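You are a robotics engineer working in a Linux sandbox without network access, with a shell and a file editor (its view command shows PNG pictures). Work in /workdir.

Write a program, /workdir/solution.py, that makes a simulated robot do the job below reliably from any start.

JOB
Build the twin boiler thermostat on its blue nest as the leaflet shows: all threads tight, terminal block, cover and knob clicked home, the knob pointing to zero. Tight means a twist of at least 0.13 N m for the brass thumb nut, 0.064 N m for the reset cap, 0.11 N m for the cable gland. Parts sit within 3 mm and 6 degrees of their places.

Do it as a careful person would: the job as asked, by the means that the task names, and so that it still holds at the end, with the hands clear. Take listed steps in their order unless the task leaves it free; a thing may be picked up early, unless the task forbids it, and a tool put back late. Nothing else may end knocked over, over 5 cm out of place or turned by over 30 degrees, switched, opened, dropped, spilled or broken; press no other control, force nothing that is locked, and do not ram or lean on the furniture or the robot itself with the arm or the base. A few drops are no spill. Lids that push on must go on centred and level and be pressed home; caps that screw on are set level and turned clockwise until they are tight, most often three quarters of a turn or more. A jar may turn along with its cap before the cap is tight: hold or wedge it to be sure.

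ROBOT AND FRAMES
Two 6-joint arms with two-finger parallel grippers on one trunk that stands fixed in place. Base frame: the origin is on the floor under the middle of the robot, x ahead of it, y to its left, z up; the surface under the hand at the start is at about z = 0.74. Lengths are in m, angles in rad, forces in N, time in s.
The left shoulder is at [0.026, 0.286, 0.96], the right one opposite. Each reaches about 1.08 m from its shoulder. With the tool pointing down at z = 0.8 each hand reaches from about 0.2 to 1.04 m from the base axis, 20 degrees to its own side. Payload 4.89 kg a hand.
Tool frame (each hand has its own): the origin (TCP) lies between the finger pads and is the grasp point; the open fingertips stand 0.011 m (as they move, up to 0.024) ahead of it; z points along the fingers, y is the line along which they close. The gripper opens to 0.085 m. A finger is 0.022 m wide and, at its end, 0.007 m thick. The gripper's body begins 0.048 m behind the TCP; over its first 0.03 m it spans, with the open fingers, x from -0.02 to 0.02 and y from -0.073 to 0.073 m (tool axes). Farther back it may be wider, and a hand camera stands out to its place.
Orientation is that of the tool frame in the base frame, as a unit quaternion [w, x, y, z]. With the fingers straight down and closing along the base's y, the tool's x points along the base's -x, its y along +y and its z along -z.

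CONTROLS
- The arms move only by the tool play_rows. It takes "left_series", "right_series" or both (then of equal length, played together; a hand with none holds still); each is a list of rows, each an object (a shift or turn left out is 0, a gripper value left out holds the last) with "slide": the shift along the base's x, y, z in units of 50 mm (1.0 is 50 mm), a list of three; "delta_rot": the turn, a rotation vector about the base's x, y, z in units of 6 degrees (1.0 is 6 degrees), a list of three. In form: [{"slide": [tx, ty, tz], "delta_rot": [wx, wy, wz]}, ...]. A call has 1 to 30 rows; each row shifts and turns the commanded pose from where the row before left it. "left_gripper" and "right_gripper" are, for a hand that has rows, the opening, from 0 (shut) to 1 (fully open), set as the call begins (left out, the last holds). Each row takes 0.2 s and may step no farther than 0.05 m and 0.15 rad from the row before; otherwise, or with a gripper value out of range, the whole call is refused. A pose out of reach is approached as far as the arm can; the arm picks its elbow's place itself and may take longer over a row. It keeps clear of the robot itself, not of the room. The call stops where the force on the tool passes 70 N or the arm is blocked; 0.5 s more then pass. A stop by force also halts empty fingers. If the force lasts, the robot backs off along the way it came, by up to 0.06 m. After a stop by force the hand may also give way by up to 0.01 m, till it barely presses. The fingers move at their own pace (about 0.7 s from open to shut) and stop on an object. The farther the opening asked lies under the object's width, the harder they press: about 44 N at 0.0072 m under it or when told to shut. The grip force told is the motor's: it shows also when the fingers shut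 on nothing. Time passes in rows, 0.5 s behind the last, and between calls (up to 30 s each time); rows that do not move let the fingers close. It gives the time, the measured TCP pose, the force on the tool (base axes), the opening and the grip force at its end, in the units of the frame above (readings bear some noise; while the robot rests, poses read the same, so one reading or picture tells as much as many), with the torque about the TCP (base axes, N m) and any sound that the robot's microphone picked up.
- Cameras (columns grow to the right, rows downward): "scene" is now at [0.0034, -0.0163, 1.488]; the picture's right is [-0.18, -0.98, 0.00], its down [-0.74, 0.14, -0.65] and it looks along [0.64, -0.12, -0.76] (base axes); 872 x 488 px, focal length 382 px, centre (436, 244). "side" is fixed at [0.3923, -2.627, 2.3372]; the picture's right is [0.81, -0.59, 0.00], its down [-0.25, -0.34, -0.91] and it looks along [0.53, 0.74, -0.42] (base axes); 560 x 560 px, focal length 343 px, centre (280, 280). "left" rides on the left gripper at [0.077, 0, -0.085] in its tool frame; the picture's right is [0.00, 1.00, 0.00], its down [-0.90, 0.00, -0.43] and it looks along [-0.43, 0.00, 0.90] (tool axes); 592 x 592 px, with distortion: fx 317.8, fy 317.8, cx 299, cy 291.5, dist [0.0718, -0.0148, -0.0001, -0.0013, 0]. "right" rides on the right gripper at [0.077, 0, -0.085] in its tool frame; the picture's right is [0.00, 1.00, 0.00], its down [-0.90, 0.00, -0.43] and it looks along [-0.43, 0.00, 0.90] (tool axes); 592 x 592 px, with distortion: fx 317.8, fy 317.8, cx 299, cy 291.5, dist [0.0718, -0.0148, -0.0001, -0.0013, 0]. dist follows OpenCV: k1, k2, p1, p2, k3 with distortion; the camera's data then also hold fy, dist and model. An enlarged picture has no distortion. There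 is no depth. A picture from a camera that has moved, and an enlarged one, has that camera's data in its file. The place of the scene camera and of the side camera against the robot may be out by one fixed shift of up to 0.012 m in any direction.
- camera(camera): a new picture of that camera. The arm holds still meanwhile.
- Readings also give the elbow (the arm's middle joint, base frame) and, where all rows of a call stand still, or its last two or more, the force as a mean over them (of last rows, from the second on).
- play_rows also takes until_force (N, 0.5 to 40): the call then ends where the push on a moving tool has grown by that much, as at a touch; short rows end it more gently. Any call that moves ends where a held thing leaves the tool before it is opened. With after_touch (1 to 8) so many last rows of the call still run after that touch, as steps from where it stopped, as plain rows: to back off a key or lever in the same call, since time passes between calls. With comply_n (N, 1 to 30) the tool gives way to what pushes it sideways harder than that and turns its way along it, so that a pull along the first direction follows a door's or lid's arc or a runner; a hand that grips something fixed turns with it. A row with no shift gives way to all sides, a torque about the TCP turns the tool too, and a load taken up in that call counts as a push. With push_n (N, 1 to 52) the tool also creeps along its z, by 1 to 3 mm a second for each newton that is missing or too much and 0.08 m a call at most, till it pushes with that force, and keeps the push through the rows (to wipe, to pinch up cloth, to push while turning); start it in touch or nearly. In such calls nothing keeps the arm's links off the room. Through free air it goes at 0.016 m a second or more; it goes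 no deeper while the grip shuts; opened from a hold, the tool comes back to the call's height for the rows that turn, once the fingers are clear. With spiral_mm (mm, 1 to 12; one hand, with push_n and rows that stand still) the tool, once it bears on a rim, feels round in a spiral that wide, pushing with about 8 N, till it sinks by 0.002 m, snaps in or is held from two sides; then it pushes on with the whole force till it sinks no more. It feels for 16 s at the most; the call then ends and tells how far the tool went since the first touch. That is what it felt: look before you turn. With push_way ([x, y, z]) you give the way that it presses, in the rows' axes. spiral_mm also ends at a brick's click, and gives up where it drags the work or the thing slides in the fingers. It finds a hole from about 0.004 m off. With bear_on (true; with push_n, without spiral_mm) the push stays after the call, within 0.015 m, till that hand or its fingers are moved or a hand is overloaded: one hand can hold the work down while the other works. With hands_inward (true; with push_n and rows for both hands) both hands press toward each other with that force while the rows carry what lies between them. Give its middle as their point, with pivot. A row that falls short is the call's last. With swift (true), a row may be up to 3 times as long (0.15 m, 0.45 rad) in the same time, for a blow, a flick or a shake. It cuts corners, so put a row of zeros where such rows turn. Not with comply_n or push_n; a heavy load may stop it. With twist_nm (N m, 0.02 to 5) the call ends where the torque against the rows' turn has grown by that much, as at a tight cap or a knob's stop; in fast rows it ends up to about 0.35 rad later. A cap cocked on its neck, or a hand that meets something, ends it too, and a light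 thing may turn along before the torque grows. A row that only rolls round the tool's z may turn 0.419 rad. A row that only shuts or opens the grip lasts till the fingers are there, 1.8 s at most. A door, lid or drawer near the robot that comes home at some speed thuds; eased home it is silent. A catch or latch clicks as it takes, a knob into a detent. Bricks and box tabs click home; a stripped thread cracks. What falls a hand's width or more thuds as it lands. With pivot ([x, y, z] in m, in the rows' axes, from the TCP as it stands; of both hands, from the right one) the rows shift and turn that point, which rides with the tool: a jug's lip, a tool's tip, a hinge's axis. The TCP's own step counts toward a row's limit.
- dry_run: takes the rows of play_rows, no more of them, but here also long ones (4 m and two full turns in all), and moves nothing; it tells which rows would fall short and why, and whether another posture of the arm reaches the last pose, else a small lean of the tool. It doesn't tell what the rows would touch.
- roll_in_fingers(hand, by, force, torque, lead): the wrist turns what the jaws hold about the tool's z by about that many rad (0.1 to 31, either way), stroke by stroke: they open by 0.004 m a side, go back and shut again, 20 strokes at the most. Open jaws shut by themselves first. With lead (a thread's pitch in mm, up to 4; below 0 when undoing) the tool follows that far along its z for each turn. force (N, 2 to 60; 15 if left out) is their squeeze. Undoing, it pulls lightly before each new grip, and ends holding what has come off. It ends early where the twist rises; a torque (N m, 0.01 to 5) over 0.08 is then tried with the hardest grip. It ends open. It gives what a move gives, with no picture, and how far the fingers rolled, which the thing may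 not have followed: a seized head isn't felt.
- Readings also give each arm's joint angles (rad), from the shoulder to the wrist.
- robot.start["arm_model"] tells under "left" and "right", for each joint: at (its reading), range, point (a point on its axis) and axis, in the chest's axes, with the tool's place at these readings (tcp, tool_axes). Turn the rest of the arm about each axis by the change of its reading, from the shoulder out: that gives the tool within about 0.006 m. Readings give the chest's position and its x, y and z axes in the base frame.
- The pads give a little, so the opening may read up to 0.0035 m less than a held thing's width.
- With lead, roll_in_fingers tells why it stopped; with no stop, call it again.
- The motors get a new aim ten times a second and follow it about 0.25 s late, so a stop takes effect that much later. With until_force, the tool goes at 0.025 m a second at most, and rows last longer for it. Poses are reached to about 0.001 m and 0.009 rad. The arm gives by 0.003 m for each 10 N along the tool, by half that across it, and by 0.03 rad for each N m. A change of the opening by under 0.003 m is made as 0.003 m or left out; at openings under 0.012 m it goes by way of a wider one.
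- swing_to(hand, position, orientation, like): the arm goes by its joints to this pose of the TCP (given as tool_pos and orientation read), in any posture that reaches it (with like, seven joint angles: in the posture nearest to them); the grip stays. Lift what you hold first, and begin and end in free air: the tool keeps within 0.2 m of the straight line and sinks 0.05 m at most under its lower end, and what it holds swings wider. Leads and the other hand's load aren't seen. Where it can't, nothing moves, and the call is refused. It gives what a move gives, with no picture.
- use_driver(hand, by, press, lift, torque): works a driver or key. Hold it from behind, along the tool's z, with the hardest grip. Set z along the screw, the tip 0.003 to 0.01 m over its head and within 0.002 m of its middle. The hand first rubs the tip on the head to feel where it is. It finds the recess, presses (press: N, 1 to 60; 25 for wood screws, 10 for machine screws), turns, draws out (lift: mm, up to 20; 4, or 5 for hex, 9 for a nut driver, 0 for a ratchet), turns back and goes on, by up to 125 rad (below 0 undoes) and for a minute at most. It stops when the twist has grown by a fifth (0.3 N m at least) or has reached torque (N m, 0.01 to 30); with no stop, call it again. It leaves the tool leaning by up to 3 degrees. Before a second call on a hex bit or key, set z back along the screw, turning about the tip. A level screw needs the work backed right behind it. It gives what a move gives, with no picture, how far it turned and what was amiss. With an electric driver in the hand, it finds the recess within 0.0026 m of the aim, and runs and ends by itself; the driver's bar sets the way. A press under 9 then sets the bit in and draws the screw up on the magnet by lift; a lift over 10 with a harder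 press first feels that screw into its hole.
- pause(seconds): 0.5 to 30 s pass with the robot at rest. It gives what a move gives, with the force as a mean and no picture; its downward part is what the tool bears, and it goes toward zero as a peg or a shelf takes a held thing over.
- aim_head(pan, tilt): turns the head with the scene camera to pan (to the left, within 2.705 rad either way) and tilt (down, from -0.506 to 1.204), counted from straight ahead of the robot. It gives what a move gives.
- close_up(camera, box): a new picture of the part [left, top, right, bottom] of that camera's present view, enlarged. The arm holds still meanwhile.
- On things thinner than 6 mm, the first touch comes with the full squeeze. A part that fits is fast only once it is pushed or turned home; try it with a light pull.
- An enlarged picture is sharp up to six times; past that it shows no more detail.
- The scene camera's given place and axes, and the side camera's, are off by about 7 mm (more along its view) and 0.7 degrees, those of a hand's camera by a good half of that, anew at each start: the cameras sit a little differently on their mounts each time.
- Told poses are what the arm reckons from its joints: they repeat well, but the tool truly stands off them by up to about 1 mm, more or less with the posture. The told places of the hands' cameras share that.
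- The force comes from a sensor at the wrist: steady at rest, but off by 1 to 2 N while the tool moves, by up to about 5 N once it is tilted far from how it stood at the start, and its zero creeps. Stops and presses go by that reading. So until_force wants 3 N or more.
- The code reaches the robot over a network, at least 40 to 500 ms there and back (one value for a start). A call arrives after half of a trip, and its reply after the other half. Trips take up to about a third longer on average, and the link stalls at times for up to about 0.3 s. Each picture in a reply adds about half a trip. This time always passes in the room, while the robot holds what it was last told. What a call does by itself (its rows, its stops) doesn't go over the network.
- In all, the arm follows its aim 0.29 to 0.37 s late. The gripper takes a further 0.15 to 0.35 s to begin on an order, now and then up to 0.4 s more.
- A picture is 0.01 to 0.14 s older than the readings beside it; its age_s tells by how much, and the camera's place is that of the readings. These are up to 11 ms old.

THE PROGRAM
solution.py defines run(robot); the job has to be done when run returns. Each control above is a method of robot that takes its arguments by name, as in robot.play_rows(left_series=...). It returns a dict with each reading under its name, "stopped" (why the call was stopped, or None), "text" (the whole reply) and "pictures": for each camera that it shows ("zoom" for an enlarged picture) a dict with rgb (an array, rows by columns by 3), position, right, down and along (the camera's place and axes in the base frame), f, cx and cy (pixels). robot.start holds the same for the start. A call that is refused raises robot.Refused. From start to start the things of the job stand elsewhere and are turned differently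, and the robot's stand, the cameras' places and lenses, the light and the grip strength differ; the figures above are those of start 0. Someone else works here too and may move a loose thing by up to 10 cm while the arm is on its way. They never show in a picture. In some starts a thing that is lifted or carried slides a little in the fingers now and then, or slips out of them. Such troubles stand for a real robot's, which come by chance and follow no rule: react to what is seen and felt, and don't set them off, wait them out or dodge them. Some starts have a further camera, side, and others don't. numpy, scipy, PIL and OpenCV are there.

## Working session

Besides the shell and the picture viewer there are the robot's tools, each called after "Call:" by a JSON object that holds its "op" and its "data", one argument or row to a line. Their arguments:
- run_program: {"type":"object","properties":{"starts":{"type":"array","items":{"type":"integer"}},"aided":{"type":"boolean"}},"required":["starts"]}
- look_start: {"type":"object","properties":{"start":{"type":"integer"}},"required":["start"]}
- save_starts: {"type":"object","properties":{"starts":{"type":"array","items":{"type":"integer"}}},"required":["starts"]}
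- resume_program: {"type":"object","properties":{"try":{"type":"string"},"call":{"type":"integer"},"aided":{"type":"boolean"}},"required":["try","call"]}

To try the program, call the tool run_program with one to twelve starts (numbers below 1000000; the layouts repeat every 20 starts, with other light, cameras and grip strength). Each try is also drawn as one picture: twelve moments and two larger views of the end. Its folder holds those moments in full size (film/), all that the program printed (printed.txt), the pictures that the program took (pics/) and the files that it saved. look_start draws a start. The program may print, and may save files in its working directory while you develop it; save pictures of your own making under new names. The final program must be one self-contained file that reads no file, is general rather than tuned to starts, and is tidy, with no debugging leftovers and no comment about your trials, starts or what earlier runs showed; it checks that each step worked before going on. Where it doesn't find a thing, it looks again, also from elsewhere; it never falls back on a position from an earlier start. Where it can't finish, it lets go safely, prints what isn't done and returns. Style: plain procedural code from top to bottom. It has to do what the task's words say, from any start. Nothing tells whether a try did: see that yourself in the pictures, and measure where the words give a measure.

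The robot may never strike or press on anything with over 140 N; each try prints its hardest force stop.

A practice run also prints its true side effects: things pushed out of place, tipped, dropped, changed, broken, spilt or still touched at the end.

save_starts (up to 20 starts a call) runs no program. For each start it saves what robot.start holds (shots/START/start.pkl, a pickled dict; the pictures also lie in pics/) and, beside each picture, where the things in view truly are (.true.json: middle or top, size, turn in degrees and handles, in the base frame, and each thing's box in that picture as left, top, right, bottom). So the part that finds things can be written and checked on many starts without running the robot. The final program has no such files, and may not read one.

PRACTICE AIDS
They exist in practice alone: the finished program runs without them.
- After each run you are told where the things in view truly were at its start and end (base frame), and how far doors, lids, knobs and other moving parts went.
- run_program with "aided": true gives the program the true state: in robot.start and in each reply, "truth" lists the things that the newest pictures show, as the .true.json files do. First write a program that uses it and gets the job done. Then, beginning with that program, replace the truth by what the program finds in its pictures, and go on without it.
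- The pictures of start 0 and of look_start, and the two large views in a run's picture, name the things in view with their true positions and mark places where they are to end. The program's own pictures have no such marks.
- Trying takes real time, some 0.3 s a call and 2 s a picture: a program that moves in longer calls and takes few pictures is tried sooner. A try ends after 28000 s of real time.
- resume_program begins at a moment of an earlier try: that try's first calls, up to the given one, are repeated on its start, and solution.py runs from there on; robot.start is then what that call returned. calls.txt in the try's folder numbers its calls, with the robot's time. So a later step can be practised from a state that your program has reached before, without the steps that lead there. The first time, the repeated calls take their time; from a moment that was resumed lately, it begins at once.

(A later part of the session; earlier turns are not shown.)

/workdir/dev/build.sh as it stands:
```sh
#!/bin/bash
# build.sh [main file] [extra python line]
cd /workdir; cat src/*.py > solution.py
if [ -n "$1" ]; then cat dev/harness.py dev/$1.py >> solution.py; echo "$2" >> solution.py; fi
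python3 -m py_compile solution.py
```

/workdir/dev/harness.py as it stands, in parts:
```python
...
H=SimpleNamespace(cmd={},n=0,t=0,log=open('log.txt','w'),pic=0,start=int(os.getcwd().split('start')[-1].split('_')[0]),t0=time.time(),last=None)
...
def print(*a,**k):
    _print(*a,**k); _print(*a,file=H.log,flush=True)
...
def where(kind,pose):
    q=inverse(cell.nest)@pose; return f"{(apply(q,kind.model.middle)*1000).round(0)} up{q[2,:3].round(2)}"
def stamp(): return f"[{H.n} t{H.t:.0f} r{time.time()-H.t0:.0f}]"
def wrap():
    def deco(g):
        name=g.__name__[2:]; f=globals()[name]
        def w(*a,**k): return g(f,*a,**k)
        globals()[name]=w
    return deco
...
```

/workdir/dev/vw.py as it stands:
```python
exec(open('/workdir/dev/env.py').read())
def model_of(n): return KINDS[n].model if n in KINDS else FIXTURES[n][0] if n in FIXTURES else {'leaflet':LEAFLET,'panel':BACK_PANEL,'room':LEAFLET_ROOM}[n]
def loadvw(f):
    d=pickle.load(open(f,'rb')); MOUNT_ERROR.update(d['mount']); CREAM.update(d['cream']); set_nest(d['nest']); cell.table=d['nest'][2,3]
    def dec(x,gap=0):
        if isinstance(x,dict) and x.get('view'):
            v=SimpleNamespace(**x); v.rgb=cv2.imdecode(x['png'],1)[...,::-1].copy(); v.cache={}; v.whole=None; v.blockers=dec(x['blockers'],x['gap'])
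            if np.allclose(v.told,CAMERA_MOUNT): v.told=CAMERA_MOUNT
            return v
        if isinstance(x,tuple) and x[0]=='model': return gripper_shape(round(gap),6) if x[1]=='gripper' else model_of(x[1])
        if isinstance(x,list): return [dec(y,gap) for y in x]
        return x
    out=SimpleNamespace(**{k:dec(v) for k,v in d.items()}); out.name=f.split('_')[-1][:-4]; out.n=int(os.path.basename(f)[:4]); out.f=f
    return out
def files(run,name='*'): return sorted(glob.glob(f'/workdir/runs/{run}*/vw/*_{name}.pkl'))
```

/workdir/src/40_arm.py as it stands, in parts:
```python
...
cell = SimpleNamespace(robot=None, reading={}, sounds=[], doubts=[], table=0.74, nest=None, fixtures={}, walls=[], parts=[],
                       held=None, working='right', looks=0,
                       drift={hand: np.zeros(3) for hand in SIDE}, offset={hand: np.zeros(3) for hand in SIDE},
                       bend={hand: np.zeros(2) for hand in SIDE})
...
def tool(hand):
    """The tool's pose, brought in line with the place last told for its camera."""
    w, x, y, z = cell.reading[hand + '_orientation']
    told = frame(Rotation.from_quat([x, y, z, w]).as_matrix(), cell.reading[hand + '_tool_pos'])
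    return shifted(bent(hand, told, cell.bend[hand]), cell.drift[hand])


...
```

```bash
cd /workdir; cat src/50_find.py
```

```text
# ---------------------------------------------------------------- searching pictures for a model

DIRECTIONS, UPSIDE_DOWN = 8, np.array([np.pi, 0, 0])
COLOURS = ('blue', 'red', 'green', 'brass', 'copper', 'cream', 'white', 'grey', 'steel', 'dark', 'bench', 'paper')
PALE = ('cream', 'white', 'grey', 'steel', 'dark', 'paper')
CREAM = {camera: np.array([225.0, 215.0, 187.0]) for camera in MOUNT_ERROR}


def edge_maps(view, slack):
    """For each direction of edge, how clearly (in per cent) one runs within slack pixels; shrunk by half the slack."""
    if view.whole is not None:
        lines = cv2.dilate(view.lines, np.ones((slack + 3, slack + 3)))[::slack // 2, ::slack // 2]
        return edge_maps(view.whole, slack) >> lines.astype(np.int8)
    if slack in view.cache:
        return view.cache[slack]
    tensor, size, maps = gradients(view.rgb, 0.8 if slack <= 2 else 1.5), 2 * slack - 1, []
    for a in 2 * np.pi * np.arange(DIRECTIONS) / DIRECTIONS:
        power = np.maximum(tensor @ np.float32([1.8 * np.cos(a), 1.8 * np.sin(a), -0.8]), 0)
        clear = cv2.dilate(power / (power + 15 ** 2), np.ones((size, size)))[::slack // 2, ::slack // 2]
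        maps.append((100 * cv2.blur(clear, (3, 3)) - 50 * cv2.blur(clear, (15, 15))).astype(np.int8))
    return view.cache.setdefault(slack, np.array(maps)) if slack > 2 else np.array(maps)


def taken_maps(view):
    """For each of COLOURS, the pixels in which a known thing accounts for it; at half size."""
    return np.unpackbits(view.taken, axis=0, count=len(COLOURS)).view(np.int8)


def ramp(x, zero, one):
    return np.clip((x - zero) / (one - zero), 0, 1)


def colour_maps(view):
    """For each of COLOURS, how much (in per cent) each pixel looks like it; at half size."""
    if view.whole is not None:
        return colour_maps(view.whole) >> taken_maps(view)
    if 'colours' not in view.cache:
        cream = CREAM[view.camera]
        soft = np.log(cv2.blur(view.rgb, (3, 3))[::2, ::2] / cream.astype(np.float32) + 0.037)
        a, b, light = soft[..., 0] - soft[..., 1], soft[..., 2] - soft[..., 1], soft.mean(axis=2)
        blue = ramp(b - a, 0.35, 0.6)
        neutral = ramp(b, -0.02, 0.05) * ramp(a, 0.15, 0.05) * (1 - blue)
        maps = {'blue': blue,
                'red': ramp(a, 0.3, 0.55) * ramp(b + 0.45 * a, -0.08, 0.06),
                'green': ramp(a + b, -0.6, -0.9) * ramp(a, -0.3, -0.5),
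                'brass': ramp(b, -0.22, -0.4) * ramp(a, -0.2, -0.05) * ramp(a + 0.35 * b, 0.12, 0.02),
                'copper': ramp(a, 0.12, 0.28) * ramp(b + 0.45 * a, 0, -0.1) * ramp(a + 0.35 * b, 0, 0.1),
                'cream': ramp(light, -0.8, -0.45) * ramp(np.abs(a) + np.abs(b), 0.24, 0.14),
                'white': ramp(light, -0.7, -0.35) * ramp(np.abs(a) + np.abs(b - 0.06), 0.24, 0.14),
                'grey': neutral * ramp(light, -1.7, -1.2),
                'steel': neutral,
                'dark': ramp(light, -1.0, -1.4) * ramp(b, -0.1, -0.02) * (1 - blue),
                'bench': ramp(a + b, -0.04, -0.14) * ramp(light, -0.3, -0.6),
                'paper': ramp(a + b, -0.14, -0.04) * ramp(light, -1.3, -0.8)}
        view.cache['colours'] = np.array([100 * maps[colour] for colour in COLOURS], np.int8)
    return view.cache['colours']


def spread_directions(count):
    height, around = 1 - (2 * np.arange(count) + 1) / count, np.pi * (3 - np.sqrt(5)) * np.arange(count)
    return np.column_stack([np.sqrt(1 - height ** 2) * np.cos(around), np.sqrt(1 - height ** 2) * np.sin(around), height])


SIGHTS = spread_directions(200)


def template(model, sight):
    """What shows from one of the standard directions: edge samples with tangents, then surface samples with colours."""
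    if sight not in model.templates:
        eye = model.middle + SIGHTS[sight] * (0.3 + model.radius)
        edges = facing_edges(model, eye)
        edges = edges[~hidden(model, model.points[edges], eye)]
        lengths = np.cumsum(model.weights[edges] * np.linalg.norm(np.cross(model.tangents[edges], SIGHTS[sight]), axis=1))
        edges = edges[np.searchsorted(lengths, (np.arange(120) + 0.5) / 120 * lengths[-1])]
        skin = np.flatnonzero(model.normals @ SIGHTS[sight] > 0.25)
        skin = skin[::len(skin) // 300 + 1]
        skin = skin[~hidden(model, model.skin[skin], eye)]
        skin = skin[np.linspace(0, len(skin) - 1, 60).astype(int)]
        paints = np.argmax(model.colours[skin, None] == COLOURS, axis=1)
        model.templates[sight] = np.block([[model.points[edges].T, model.skin[skin].T],
                                           [model.tangents[edges].T, np.tile(paints, (3, 1))]]).astype(np.float32)
    return model.templates[sight]


def summed(maps, layers, u, v, offsets):
    """Means over each row of samples with the samples moved by each offset, and the share of them that lies in the maps."""
    rows, columns = maps.shape[1:]
    valid = (u > 1) & (u < columns - 2) & (v > 1) & (v < rows - 2)
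    places = np.where(valid, (layers * rows + (v + 0.5).astype(int)) * columns + (u + 0.5).astype(int), -maps.size)
    maps.flat[0] = 0
    sums = [maps.take(places + offset, mode='clip').sum(axis=1, dtype=np.int32) for offset in np.round(offsets).astype(int) @ [1, columns]]
    return np.column_stack(sums) / (100 * u.shape[1]), valid.mean(axis=1, keepdims=True)


def scan(model, poses, view, shrink, maps, offsets, stride):
    """How well the model's edges, and its colours, agree with a picture's maps, for each pose under each offset."""
    local, n = (inverse(eye_pose(view)) @ poses).astype(np.float32), 120 // stride
    rots = local[:, :3, :3]
    middles = rots @ model.middle + local[:, :3, 3]
    sights, which = np.unique(np.argmin((middles[:, None] @ rots)[:, 0] @ SIGHTS.T, axis=1), return_inverse=True)
    samples = np.array([template(model, sight)[:, ::stride] for sight in sights])[which]
    points, tangents = rots @ samples[:, :3] + local[:, :3, 3:], rots @ samples[:, 3:, :n]
    x, y = points[:, 0] / points[:, 2], points[:, 1] / points[:, 2]
    across = np.arctan2(x[:, :n] * tangents[:, 2] - tangents[:, 0], tangents[:, 1] - y[:, :n] * tangents[:, 2])
    u, v = x * float(view.f) + float(view.centre[0]), y * float(view.f) + float(view.centre[1])
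    bins = np.round(across / np.pi * DIRECTIONS).astype(int) % DIRECTIONS
    return (summed(maps[0], bins, u[:, :n] / shrink, v[:, :n] / shrink, offsets / shrink),
            summed(maps[1], samples[:, 3, n:].astype(int), u[:, n:] / 2, v[:, n:] / 2, offsets / 2))


def square_of_shifts(radius, step, heights=(0.0,)):
    steps = np.arange(-round(radius / step), round(radius / step) + 1) * step
    return np.array([(x, y, z) for x in steps for y in steps for z in heights])


def agreement(model, poses, views, slack, shifts, stride):
    """How well each pose, under each shift, agrees with the pictures."""
    sums, counts = np.zeros((2, len(poses), len(shifts)), np.float32), np.zeros((2, len(poses), 1), np.float32)
    for view in views:
        middles = apply(inverse(eye_pose(view)), poses[:, :3, :3] @ model.middle + poses[:, :3, 3])
        near = np.flatnonzero(inside(view, pixels(view, middles), -0.5 * model.radius * view.f / 0.4) & (middles[:, 2] > 0.05))
        if not len(near):
            continue
        middle = middles[near].mean(axis=0)
        offsets = pixels(view, middle + shifts @ eye_pose(view)[:3, :3]) - pixels(view, middle)
        shrink = 2 ** int(np.clip(np.round(np.log2(slack * view.f / middle[2])), 1, 5) - 1)
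        maps = edge_maps(view, 2 * shrink), colour_maps(view)
        for some in np.array_split(near, len(near) // 1000 + 1):
            for i, (means, shares) in enumerate(scan(model, poses[some], view, shrink, maps, offsets, stride)):
                sums[i, some] += means
                counts[i, some] += shares
    return sums[0] / (counts[0] + 0.3) + 0.6 * sums[1] / (counts[1] + 0.3)


def ranked(model, poses, views, slack, shifts=np.zeros((1, 3)), stride=1):
    """Each pose under its best shift, those that agree best with the pictures first."""
    poses = np.asarray(poses)
    scores = agreement(model, poses, views, slack, shifts, stride)
    best = np.argsort(-scores.max(axis=1))[:25000]
    poses = poses[best].astype(float)
    poses[:, :3, 3] += shifts[scores[best].argmax(axis=1)]
    return poses


def distinct(kind, poses, gap, count):
    """The first so many of these poses that lie more than gap apart."""
    marks = kind.model.middle + kind.model.radius * np.eye(3)[2 * kind.round:] * np.array([[1], [-1]])[:, None]
    marks = np.clip(marks.reshape(-1, 3), kind.model.low, kind.model.high)
    places, chosen, left = marks @ poses[:, :3, :3].transpose(0, 2, 1) + poses[:, None, :3, 3], [], np.arange(len(poses))
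    while len(left) and len(chosen) < count:
        chosen.append(left[0])
        left = left[np.abs(places[left] - places[left[0]]).max(axis=(1, 2)) > gap]
    return poses[chosen]


def climbed(model, poses, views, step):
    """These poses, each improved by trying ever smaller random changes; the best first."""
    rng, arms = np.random.default_rng(0), np.linalg.norm((model.high - model.low) * (1 - np.eye(3)), axis=1) / 2
    for size in step * np.array([1, 1, 0.7, 0.7, 0.5, 0.5, 0.35]):
        changes = np.tile(np.eye(4), (60, 1, 1))
        moves = rng.normal(0, size, (59, 6)) * (rng.random((59, 6)) < 0.5)
        changes[1:, :3, :3] = Rotation.from_rotvec(moves[:, :3] / arms).as_matrix()
        changes[1:, :3, 3] = moves[:, 3:] * np.maximum(1, (model.high - model.low) / 0.06) + model.middle - changes[1:, :3, :3] @ model.middle
        tries = poses[:, None] @ changes
        scores = agreement(model, tries.reshape(-1, 4, 4), views, size, np.zeros((1, 3)), 2).reshape(tries.shape[:2])
        poses = tries[np.arange(len(poses)), scores.argmax(axis=1)]
    return ranked(model, poses, views, 0.35 * step)


def best_shift(model, poses, views, radius, step):
    return ranked(model, poses, views, 0.7 * step, square_of_shifts(radius, step))[0]


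def share_in_view(view, model, pose):
    local = apply(inverse(eye_pose(view)) @ pose, model.cloud[::len(model.cloud) // 40 + 1])
    return np.mean(inside(view, pixels(view, local)))


def sampled_skin(view, model, pose, others):
    """Pixel places and colours of some of the model's surface samples that this picture shows."""
    local = inverse(eye_pose(view)) @ pose
    skin = np.flatnonzero(dot(model.normals, unit(inverse(local)[:3, 3] - model.skin)) > 0.3)
    skin = skin[::len(skin) // 400 + 1]
    skin = skin[unblocked(view, model, pose, model.skin[skin], others)]
    return pixels(view, apply(local, model.skin[skin])), model.colours[skin]


def colour_score(kind, pose, views, others):
    """How far the pictures show a part's colours where they should be; small patches count for more than their size.
    A part without a telling colour, which mirrors its surroundings, gets a middling score."""
    if kind.marks[0][0] is None:
        return 0.5
    sums, counts = np.zeros(len(COLOURS)), np.zeros(len(COLOURS))
    for view in views:
        uv, colours = sampled_skin(view, kind.model, pose, others)
        layers, (columns, rows) = np.argmax(colours[:, None] == COLOURS, axis=1), np.round(uv / 2).astype(int).T
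        np.add.at(sums, layers, colour_maps(view)[layers, rows, columns] / 100)
        np.add.at(counts, layers, 1)
    return np.sum(sums / np.sqrt(counts + 1e-9)) / (np.sqrt(counts).sum() + 1)


def unexplained(view, known):
    """The picture with the colours and edges that the known things account for toned down."""
    taken, lines = np.zeros(colour_maps(view).shape, np.uint8), np.zeros(view.rgb.shape[:2], np.uint8)
    for model, pose in known + view.blockers:
        local = inverse(eye_pose(view)) @ pose
        middle = apply(local, model.middle)
        if model is BACK_PANEL or not inside(view, pixels(view, middle), -2 * view.f * model.radius / max(middle[2], 0.05)):
            continue
        for corners, paint in zip(model.slabs, model.paints):
            hull = cv2.convexHull(np.round(pixels(view, apply(local, corners)) / 2).astype(np.int32))
            cv2.fillConvexPoly(taken[COLOURS.index(paint)], hull, 1)
        uv = pixels(view, apply(local, model.points[facing_edges(model, inverse(local)[:3, 3])]))
        columns, rows = np.round(uv[inside(view, uv)]).astype(int).T
        lines[rows, columns] = 1
    pale, grow = [COLOURS.index(colour) for colour in PALE], 2 * int(view.f / 900 + 1) + 1
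    taken[pale] = taken[pale].max(axis=0)
    taken = np.array([cv2.dilate(mask, np.ones((grow, grow))) for mask in taken])
    return SimpleNamespace(**{**vars(view), 'whole': view, 'lines': lines, 'taken': np.packbits(taken, axis=0)})


def colour_spots(views, colour, size, heights, low, high):
    """Places over a part of the bench where the pictures agree on this colour."""
    pitch, layer = max(3 * MM, size / 4), COLOURS.index(colour)
    columns, rows = ((high - low) / pitch).astype(int) + 1
    votes = np.zeros((len(heights), rows, columns, 2), np.float32)
    for view in views:
        taken = taken_maps(view)
        shown = cv2.dilate(colour_maps(view.whole)[layer] * (1 - taken[layer]) / np.float32(100), np.ones((3, 3)))
        layers = np.dstack([shown, np.maximum(1 - 0.8 * taken.max(axis=0), shown)]).astype(np.float32)
        lens = np.array([[view.f, 0, view.centre[0]], [0, view.f, view.centre[1]], [0, 0, 2]])
        for vote, height in zip(votes, heights):
            plane = (inverse(eye_pose(view)) @ cell.nest @ frame(pos=(*low, height)))[:3, [0, 1, 3]] * [pitch, pitch, 1]
            vote += cv2.warpPerspective(layers, lens @ plane, (columns, rows), flags=cv2.INTER_LINEAR | cv2.WARP_INVERSE_MAP)
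    agreed = votes[..., 0] / (votes[..., 1] + 0.1 + 0.05 * min(len(views), 10))
    agreed = np.array([cv2.GaussianBlur(level, (0, 0), size / pitch / 3) for level in agreed])
    levels, j, i = np.nonzero(agreed > max(0.2, 0.4 * agreed.max()))
    places, strength = np.column_stack([low[0] + i * pitch, low[1] + j * pitch, heights[levels]]), agreed[levels, j, i]
    spots = []
    while len(places) and len(spots) < np.clip(0.25 / size, 6, 24):
        spots.append(places[strength.argmax()])
        distance = np.linalg.norm(places - spots[-1], axis=1)
        keep = distance > max(6 * MM, size * 0.6)
        places, strength = places[keep], (strength * np.where(distance < 20 * MM + size, 0.88, 1))[keep]
    return apply(cell.nest, np.reshape(spots, (-1, 3)))


def orientations(kind, anyhow):
    """Ways in which a part of this kind is likely to lie; with anyhow, all ways."""
    model, tilts = kind.model, np.radians(np.arange(0, 181, 3))
    gap = np.clip(model.radius / 7, 3.5 * MM, 12 * MM) * (1.5 if anyhow else 1)
    ups = np.column_stack([np.sin(tilts), 0 * tilts, np.cos(tilts)]) if kind.round else spread_directions(2000)
    leans = np.arccos(np.clip((ups @ kind.rests.T).max(axis=1), -1, 1))
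    ups = np.concatenate([kind.rests, ups[np.argsort(leans)][:np.sum(anyhow | (leans < kind.lean))]])
    rots, chosen = np.array([aligning(up, UP) for up in ups]), []
    while len(rots):
        chosen.append(rots[0])
        moves = (rots - rots[0]) @ (model.corners - model.middle)[::len(model.corners) // 60 + 1].T
        rots = rots[np.linalg.norm(moves, axis=1).max(axis=1) > gap]
    spins = np.array([turn(UP * yaw) for yaw in np.linspace(0, 2 * np.pi, round(2 * np.pi * model.radius / gap), endpoint=False)])
    return np.concatenate([spins[:1 if kind.round and abs(rot[2, 2]) > 0.999 else None] @ rot for rot in chosen])


def apart(kind, a, b):
    """The farthest that a corner of the part's box lies from itself between two poses, turns that change nothing aside."""
    corners = np.array([kind.model.low, kind.model.high, kind.model.middle + [0, 0, kind.model.radius / 2]])
    corners, turns = (corners * [0, 0, 1], kind.turns[:1]) if kind.round else (corners, kind.turns)
    return min(np.linalg.norm(apply(a @ turned, corners) - apply(b, corners), axis=1).max() for turned in turns)


def gap_to(model, pose, things):
    """How far the model is from the nearest of these things, up to 5 mm; below zero, how deep it reaches into one."""
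    points = apply(pose, model.cloud[::len(model.cloud) // 300 + 1])
    return min(clearance(other, apply(inverse(place), points), 5 * MM).min() for other, place in things)


def overlap(model, pose, things):
    """How deep the model reaches into the bench or any of these things."""
    return max(cell.table - apply(pose, model.corners)[:, 2].min(), -gap_to(model, pose, things))


def marked_poses(kind, mark, views, low, high, known, anyhow):
    """Poses that put a mark of the part on the spots that have its colour (or, with none, anywhere), the likeliest first."""
    model, (colour, size, marks) = kind.model, mark
    rots = orientations(kind, anyhow)
    rots, marks = np.repeat(rots, len(marks), axis=0), np.tile(marks, (len(rots), 1))
    drops = dot(rots[:, 2], marks) - np.min(rots[:, 2] @ model.corners.T, axis=1)
    skyline = skylines(known, model.radius)[0] - cell.table if anyhow else np.zeros(GRID_SIZE)
    rises, step = np.minimum(skyline, 0.16) + 0.016, np.clip(size / 5, 2.5 * MM, 5 * MM)
    x, y = np.meshgrid(np.arange(low[0], high[0], 9 * MM), np.arange(low[1], high[1], 9 * MM))
    region = apply(cell.nest, np.column_stack([x.ravel(), y.ravel(), 0 * x.ravel()]))
    if colour:
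        heights = np.arange(max(drops.min() - size / 4, 2 * MM), drops.max() + rises[grid_index(region)].max(), max(4 * MM, size / 2))
        spots = colour_spots(views, colour, size, heights, low, high)
        shifts = square_of_shifts(max(size / 3, step), step, (-step, 0, step))
    else:
        spots = region + (drops[0] + rises[grid_index(region)][:, None] - 0.016) * UP
        spots = np.unique(np.concatenate([spots, region + drops[0] * UP]), axis=0)
        rots, drops, shifts = rots[:1], drops[:1], square_of_shifts(3 * MM, 3 * MM, (0, 3 * MM))
    for other, place in known:
        spots = spots[clearance(other, apply(inverse(place), spots), MM) > -MM]
    air = spots[:, None, 2] - cell.table - drops
    i, j = np.nonzero((air > -6 * MM - size / 2) & (air < rises[grid_index(spots)][:, None]))
    poses = np.tile(np.eye(4, dtype=np.float32), (len(i), 1, 1))
    poses[:, :3, :3] = rots.astype(np.float32)[j]
    poses[:, :3, 3] = spots[i] - dot(rots, marks[:, None])[j] - np.minimum(air[i, j, None], 0) * UP
    if len(poses) * len(shifts) > 25000 * (1 + 7 * anyhow):
        slack = max(2.2 * step, anyhow * model.radius / 9)
        poses = ranked(model, poses, views, slack, stride=3)[:25000 * (1 + 7 * anyhow) // len(shifts)]
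    return ranked(model, poses, views, step, shifts) if len(poses) else poses


def candidates(kind, views, low, high, known, anyhow):
    """Poses in which a part of this kind may lie on a part of the bench, the likeliest first."""
    if not anyhow:
        return marked_poses(kind, kind.marks[0], views, low, high, known, False)
    step = np.clip(kind.model.radius / 8, 2 * MM, 8 * MM)
    poses = np.concatenate([distinct(kind, marked_poses(kind, mark, views, low, high, known, True), 2 * step, 100) for mark in kind.marks])
    return climbed(kind.model, poses, views, step) if len(poses) else poses


def views_of(model, pose, views, count=7):
    """The pictures that show most of a thing."""
    shares = np.array([share_in_view(view, model, pose) for view in views])
    return [views[i] for i in np.argsort(-shares, kind='stable')[:count] if shares[i] > 0.25]


def known_already(kind, pose, known):
    return any(model is kind.model and apart(kind, pose, place) < 5 * MM for model, place in known)


def judged(kind, pose, views, known, reach, sunk=4 * MM, air=np.inf):
    """The pose fitted to the pictures, and how well they bear it out.
    The score is zero if they don't, if it is sunk into other things, or if it has more air than that around it."""
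    near = views_of(kind.model, pose, views)
    pose, edges = fit_pose(kind.model, pose, near, reach, [0.005] * 3 + [0.15] * 3, known)
    pose = flipped(kind, pose, UPSIDE_DOWN * (kind.name in REVERSIBLE and pose[2, 2] < 0))
    colours = colour_score(kind, pose, near, known)
    likely = edges > 0.15 and (colours > 0.2 or edges > 0.6) and overlap(kind.model, pose, known) < sunk \
        and overlap(kind.model, pose, [thing for thing in known if thing[0] is not LEAFLET]) > -air
    return SimpleNamespace(pose=pose, edges=edges, colours=colours,
                           score=(edges + 0.5 * colours) * (likely and not known_already(kind, pose, known)))


def flipped(kind, pose, flip):
    """The pose with the part turned about its own middle."""
    return pose @ frame(turn(flip), kind.model.middle - turn(flip) @ kind.model.middle)


def polished(kind, fit, views, known, air):
    """The best of a fit, of its close neighbours and of the same turned end for end."""
    model, step, fits = kind.model, np.clip(kind.model.radius / 15, MM, 3 * MM), [fit]
    wobbles = [np.zeros(3), *(sign * 2.5 * step / model.radius * axis for axis in np.eye(3) for sign in (-1, 1))]
    for flip in kind.flips:
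        poses = [flipped(kind, flipped(kind, fit.pose, flip), wobble) for wobble in wobbles]
        shifts = square_of_shifts(3 * step, step, step * np.arange(-2, 3))
        pose = ranked(model, poses, views_of(model, fit.pose, views), step, shifts)[0]
        fits.append(judged(kind, pose, views, known, 2 * step, air=air))
    return max(fits, key=lambda other: other.score)


def search(kind, views, low, high, known, anyhow=False):
    """The fit of a part of this kind that lies on a part of the bench and isn't among the known things, or None."""
    fits, air = [], 4 * MM if anyhow else np.inf
    poses = candidates(kind, [unexplained(view, known) for view in views], low, high, known, anyhow)[:1000]
    for pose in distinct(kind, poses, (0.3 if anyhow else 0.5) * kind.model.radius, 30 if anyhow else 10):
        fits.append(judged(kind, pose, views, known, np.clip(kind.model.radius / 6, 3 * MM, 8 * MM), air=air))
        if len(fits) >= 4 + 6 * anyhow and any(fit.score and fit.edges > 0.4 + 0.1 * anyhow for fit in fits):
            break
    best = max(fits, key=lambda fit: fit.score, default=None)
    if best and best.score:
        best = polished(kind, best, views, known, air)
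        return best if best.edges > 0.33 else None
    return None
```

```bash
cd /workdir; export OMP_NUM_THREADS=1 OPENBLAS_NUM_THREADS=1; (python3 dev/stock.py runs/015_start47/vw/0053_0057_stock.pkl > /tmp/s47.txt 2>&1 &  python3 dev/stock.py runs/015_start48/vw/0051_0061_stock.pkl > /tmp/s48.txt 2>&1; wait); paste <(cut -c1-75 /tmp/s47.txt) <(cut -c1-75 /tmp/s48.txt)
```

```text
  terminal  2s e0.73 c0.67 [-53. 128.   8.] up[ 0. -0.  1.]	  terminal  2s e0.78 c0.69 [ 188. -129.    8.] up[0.01 0.   1.  ]
  cap       1s e0.80 c0.92 [  90. -162.    8.] up[-0.01 -0.01  1.  ]	  cap       2s e0.85 c0.95 [392.  19.   8.] up[ 0. -0.  1.]
  blade     2s e0.56 c0.84 [-460. -139.    4.] up[ 0.   -0.02  1.  ]	  blade     3s e0.55 c0.80 [-229.  -73.    4.] up[0.   0.01 1.  ]
  blade     1s e0.55 c0.82 [-469.  -77.    4.] up[-0.    0.01  1.  ]	  blade     1s e0.53 c0.63 [-462.   58.    4.] up[ 0.   -0.01  1.  ]
  pin       1s e0.73 c0.84 [-281.   21.   10.] up[ 0.02 -0.01  1.  ]	  pin       1s e0.77 c0.84 [-279.  -15.   10.] up[0. 0. 1.]
  pin       1s e0.71 c0.75 [-161.  121.   10.] up[0.01 0.02 1.  ]	  pin       1s e0.75 c0.85 [-125. -176.   10.] up[-0.    0.01  1.  ]
  spring    1s e0.61 c0.80 [-105.   82.    7.] up[0. 0. 1.]	  spring    1s e0.58 c0.86 [147.  15.   7.] up[-0.01 -0.    1.  ]
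  spring    1s e0.46 c0.87 [226. 138.   6.] up[ 0.   -0.01  1.  ]	  spring    1s e0.53 c0.92 [-115. -110.    7.] up[-0.01 -0.01  1.  ]
  nut       1s e0.57 c0.88 [155.  83.   5.] up[ 0.04 -0.01  1.  ]	  nut       1s e0.69 c0.94 [294. 158.   5.] up[ 0.04 -0.02  1.  ]
  nut       1s e0.56 c0.65 [  23. -204.    5.] up[-0.06  0.03  1.  ]	  nut       1s e0.69 c0.80 [173.  64.   5.] up[0.03 0.   1.  ]
  chassis   5s e0.51 c0.74 [-241. -112.   43.] up[-0.  0.  1.]	  chassis   4s e0.49 c0.88 [-235. -125.   43.] up[0. 0. 1.]
  bridge    4s e0.47 c0.72 [ -49. -127.   27.] up[ 0.12 -0.    0.99]	  bridge    5s e0.57 c0.86 [-38. -81.  28.] up[-0.02  0.    1.  ]
  cover     3s e0.44 c0.91 [253. 247.  29.] up[ 0. -1. -0.]	  cover     5s e0.51 c0.86 [ 80. 151.  29.] up[-0.  1. -0.]
  deck      1s e0.76 c0.61 [-387.   98.   15.] up[0.01 0.   1.  ]	  deck      2s e0.71 c0.65 [-402. -156.   15.] up[0.   0.01 1.  ]
  deck      1s e0.66 c0.60 [-244.  159.   15.] up[-0.    0.01  1.  ]	  deck      2s e0.65 c0.61 [-45. 101.  16.] up[ 0.01 -0.    1.  ]
  sensor    4s e0.54 c0.51 [-518.    8.   11.] up[0.97 0.07 0.23]	  sensor    3s e0.48 c0.44 [-137.  -17.   15.] up[ 0.99 -0.08  0.11]
  sensor    4s e0.45 c0.55 [-51. -72.  11.] up[0.97 0.03 0.22]	  sensor    2s e0.43 c0.55 [-336.  190.   11.] up[0.97 0.1  0.23]
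  gland     2s e0.56 c0.93 [ 254. -137.   11.] up[ 0.48 -0.87 -0.01]	  gland     2s e0.74 c0.87 [188. -85.  11.] up[ 0.79 -0.61 -0.02]
  knob      1s e0.62 c0.27 [ 85. -85.  10.] up[ 0.01 -0.    1.  ]	  knob      1s e0.68 c0.51 [ 431. -149.   11.] up[-0.   -0.01  1.  ]
  bezel     1s e0.65 c0.50 [461.  46.   3.] up[ 0.02 -0.01  1.  ]	  bezel     1s e0.77 c0.50 [336.   3.   4.] up[0.   0.01 1.  ]
```

```bash
cd /workdir; export OMP_NUM_THREADS=1 OPENBLAS_NUM_THREADS=1; cat >> dev/harness.py <<'EOF'
# ---- practice drops
import random
H.chaos={}; H.doom=None; H.rng=random.Random(H.start); H.only=None
_take2=take
def take(part,plan):
    p=H.chaos.get(H.start,0); H.doom=None
    if isinstance(p,dict): p=p.get(part.kind.name,0)
    if H.rng.random()<p*0.4**getattr(part,'doomed',0): H.doom=H.rng.randrange(3,34)
    return _take2(part,plan)
@wrap()
def w_play(f,hand,poses,gap=None,**options):
    p=cell.held
    if p is not None and H.doom is not None and not options and gap is None and sys._getframe(2).f_code.co_name in('withdraw','travel'):
        poses=list(poses); H.doom-=len(poses)
        if H.doom<0:
            k=len(poses)+H.doom; H.doom=None; p.doomed=getattr(p,'doomed',0)+1
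            if k>0 and not f(hand,poses[:k]): return False
            print('   ',stamp(),'PRACTICE DROP',p.kind.name,where(p.kind,tool(hand)@p.in_hand))
            f(hand,[tool(hand)],p.width+7); f(hand,[tool(hand)],0); return False
    return f(hand,poses,gap,**options)
EOF
dev/build.sh none 'H.limit=2800; H.chaos={60:.25,61:.25,62:.25,63:.25}'
```

```text
(no output)
```

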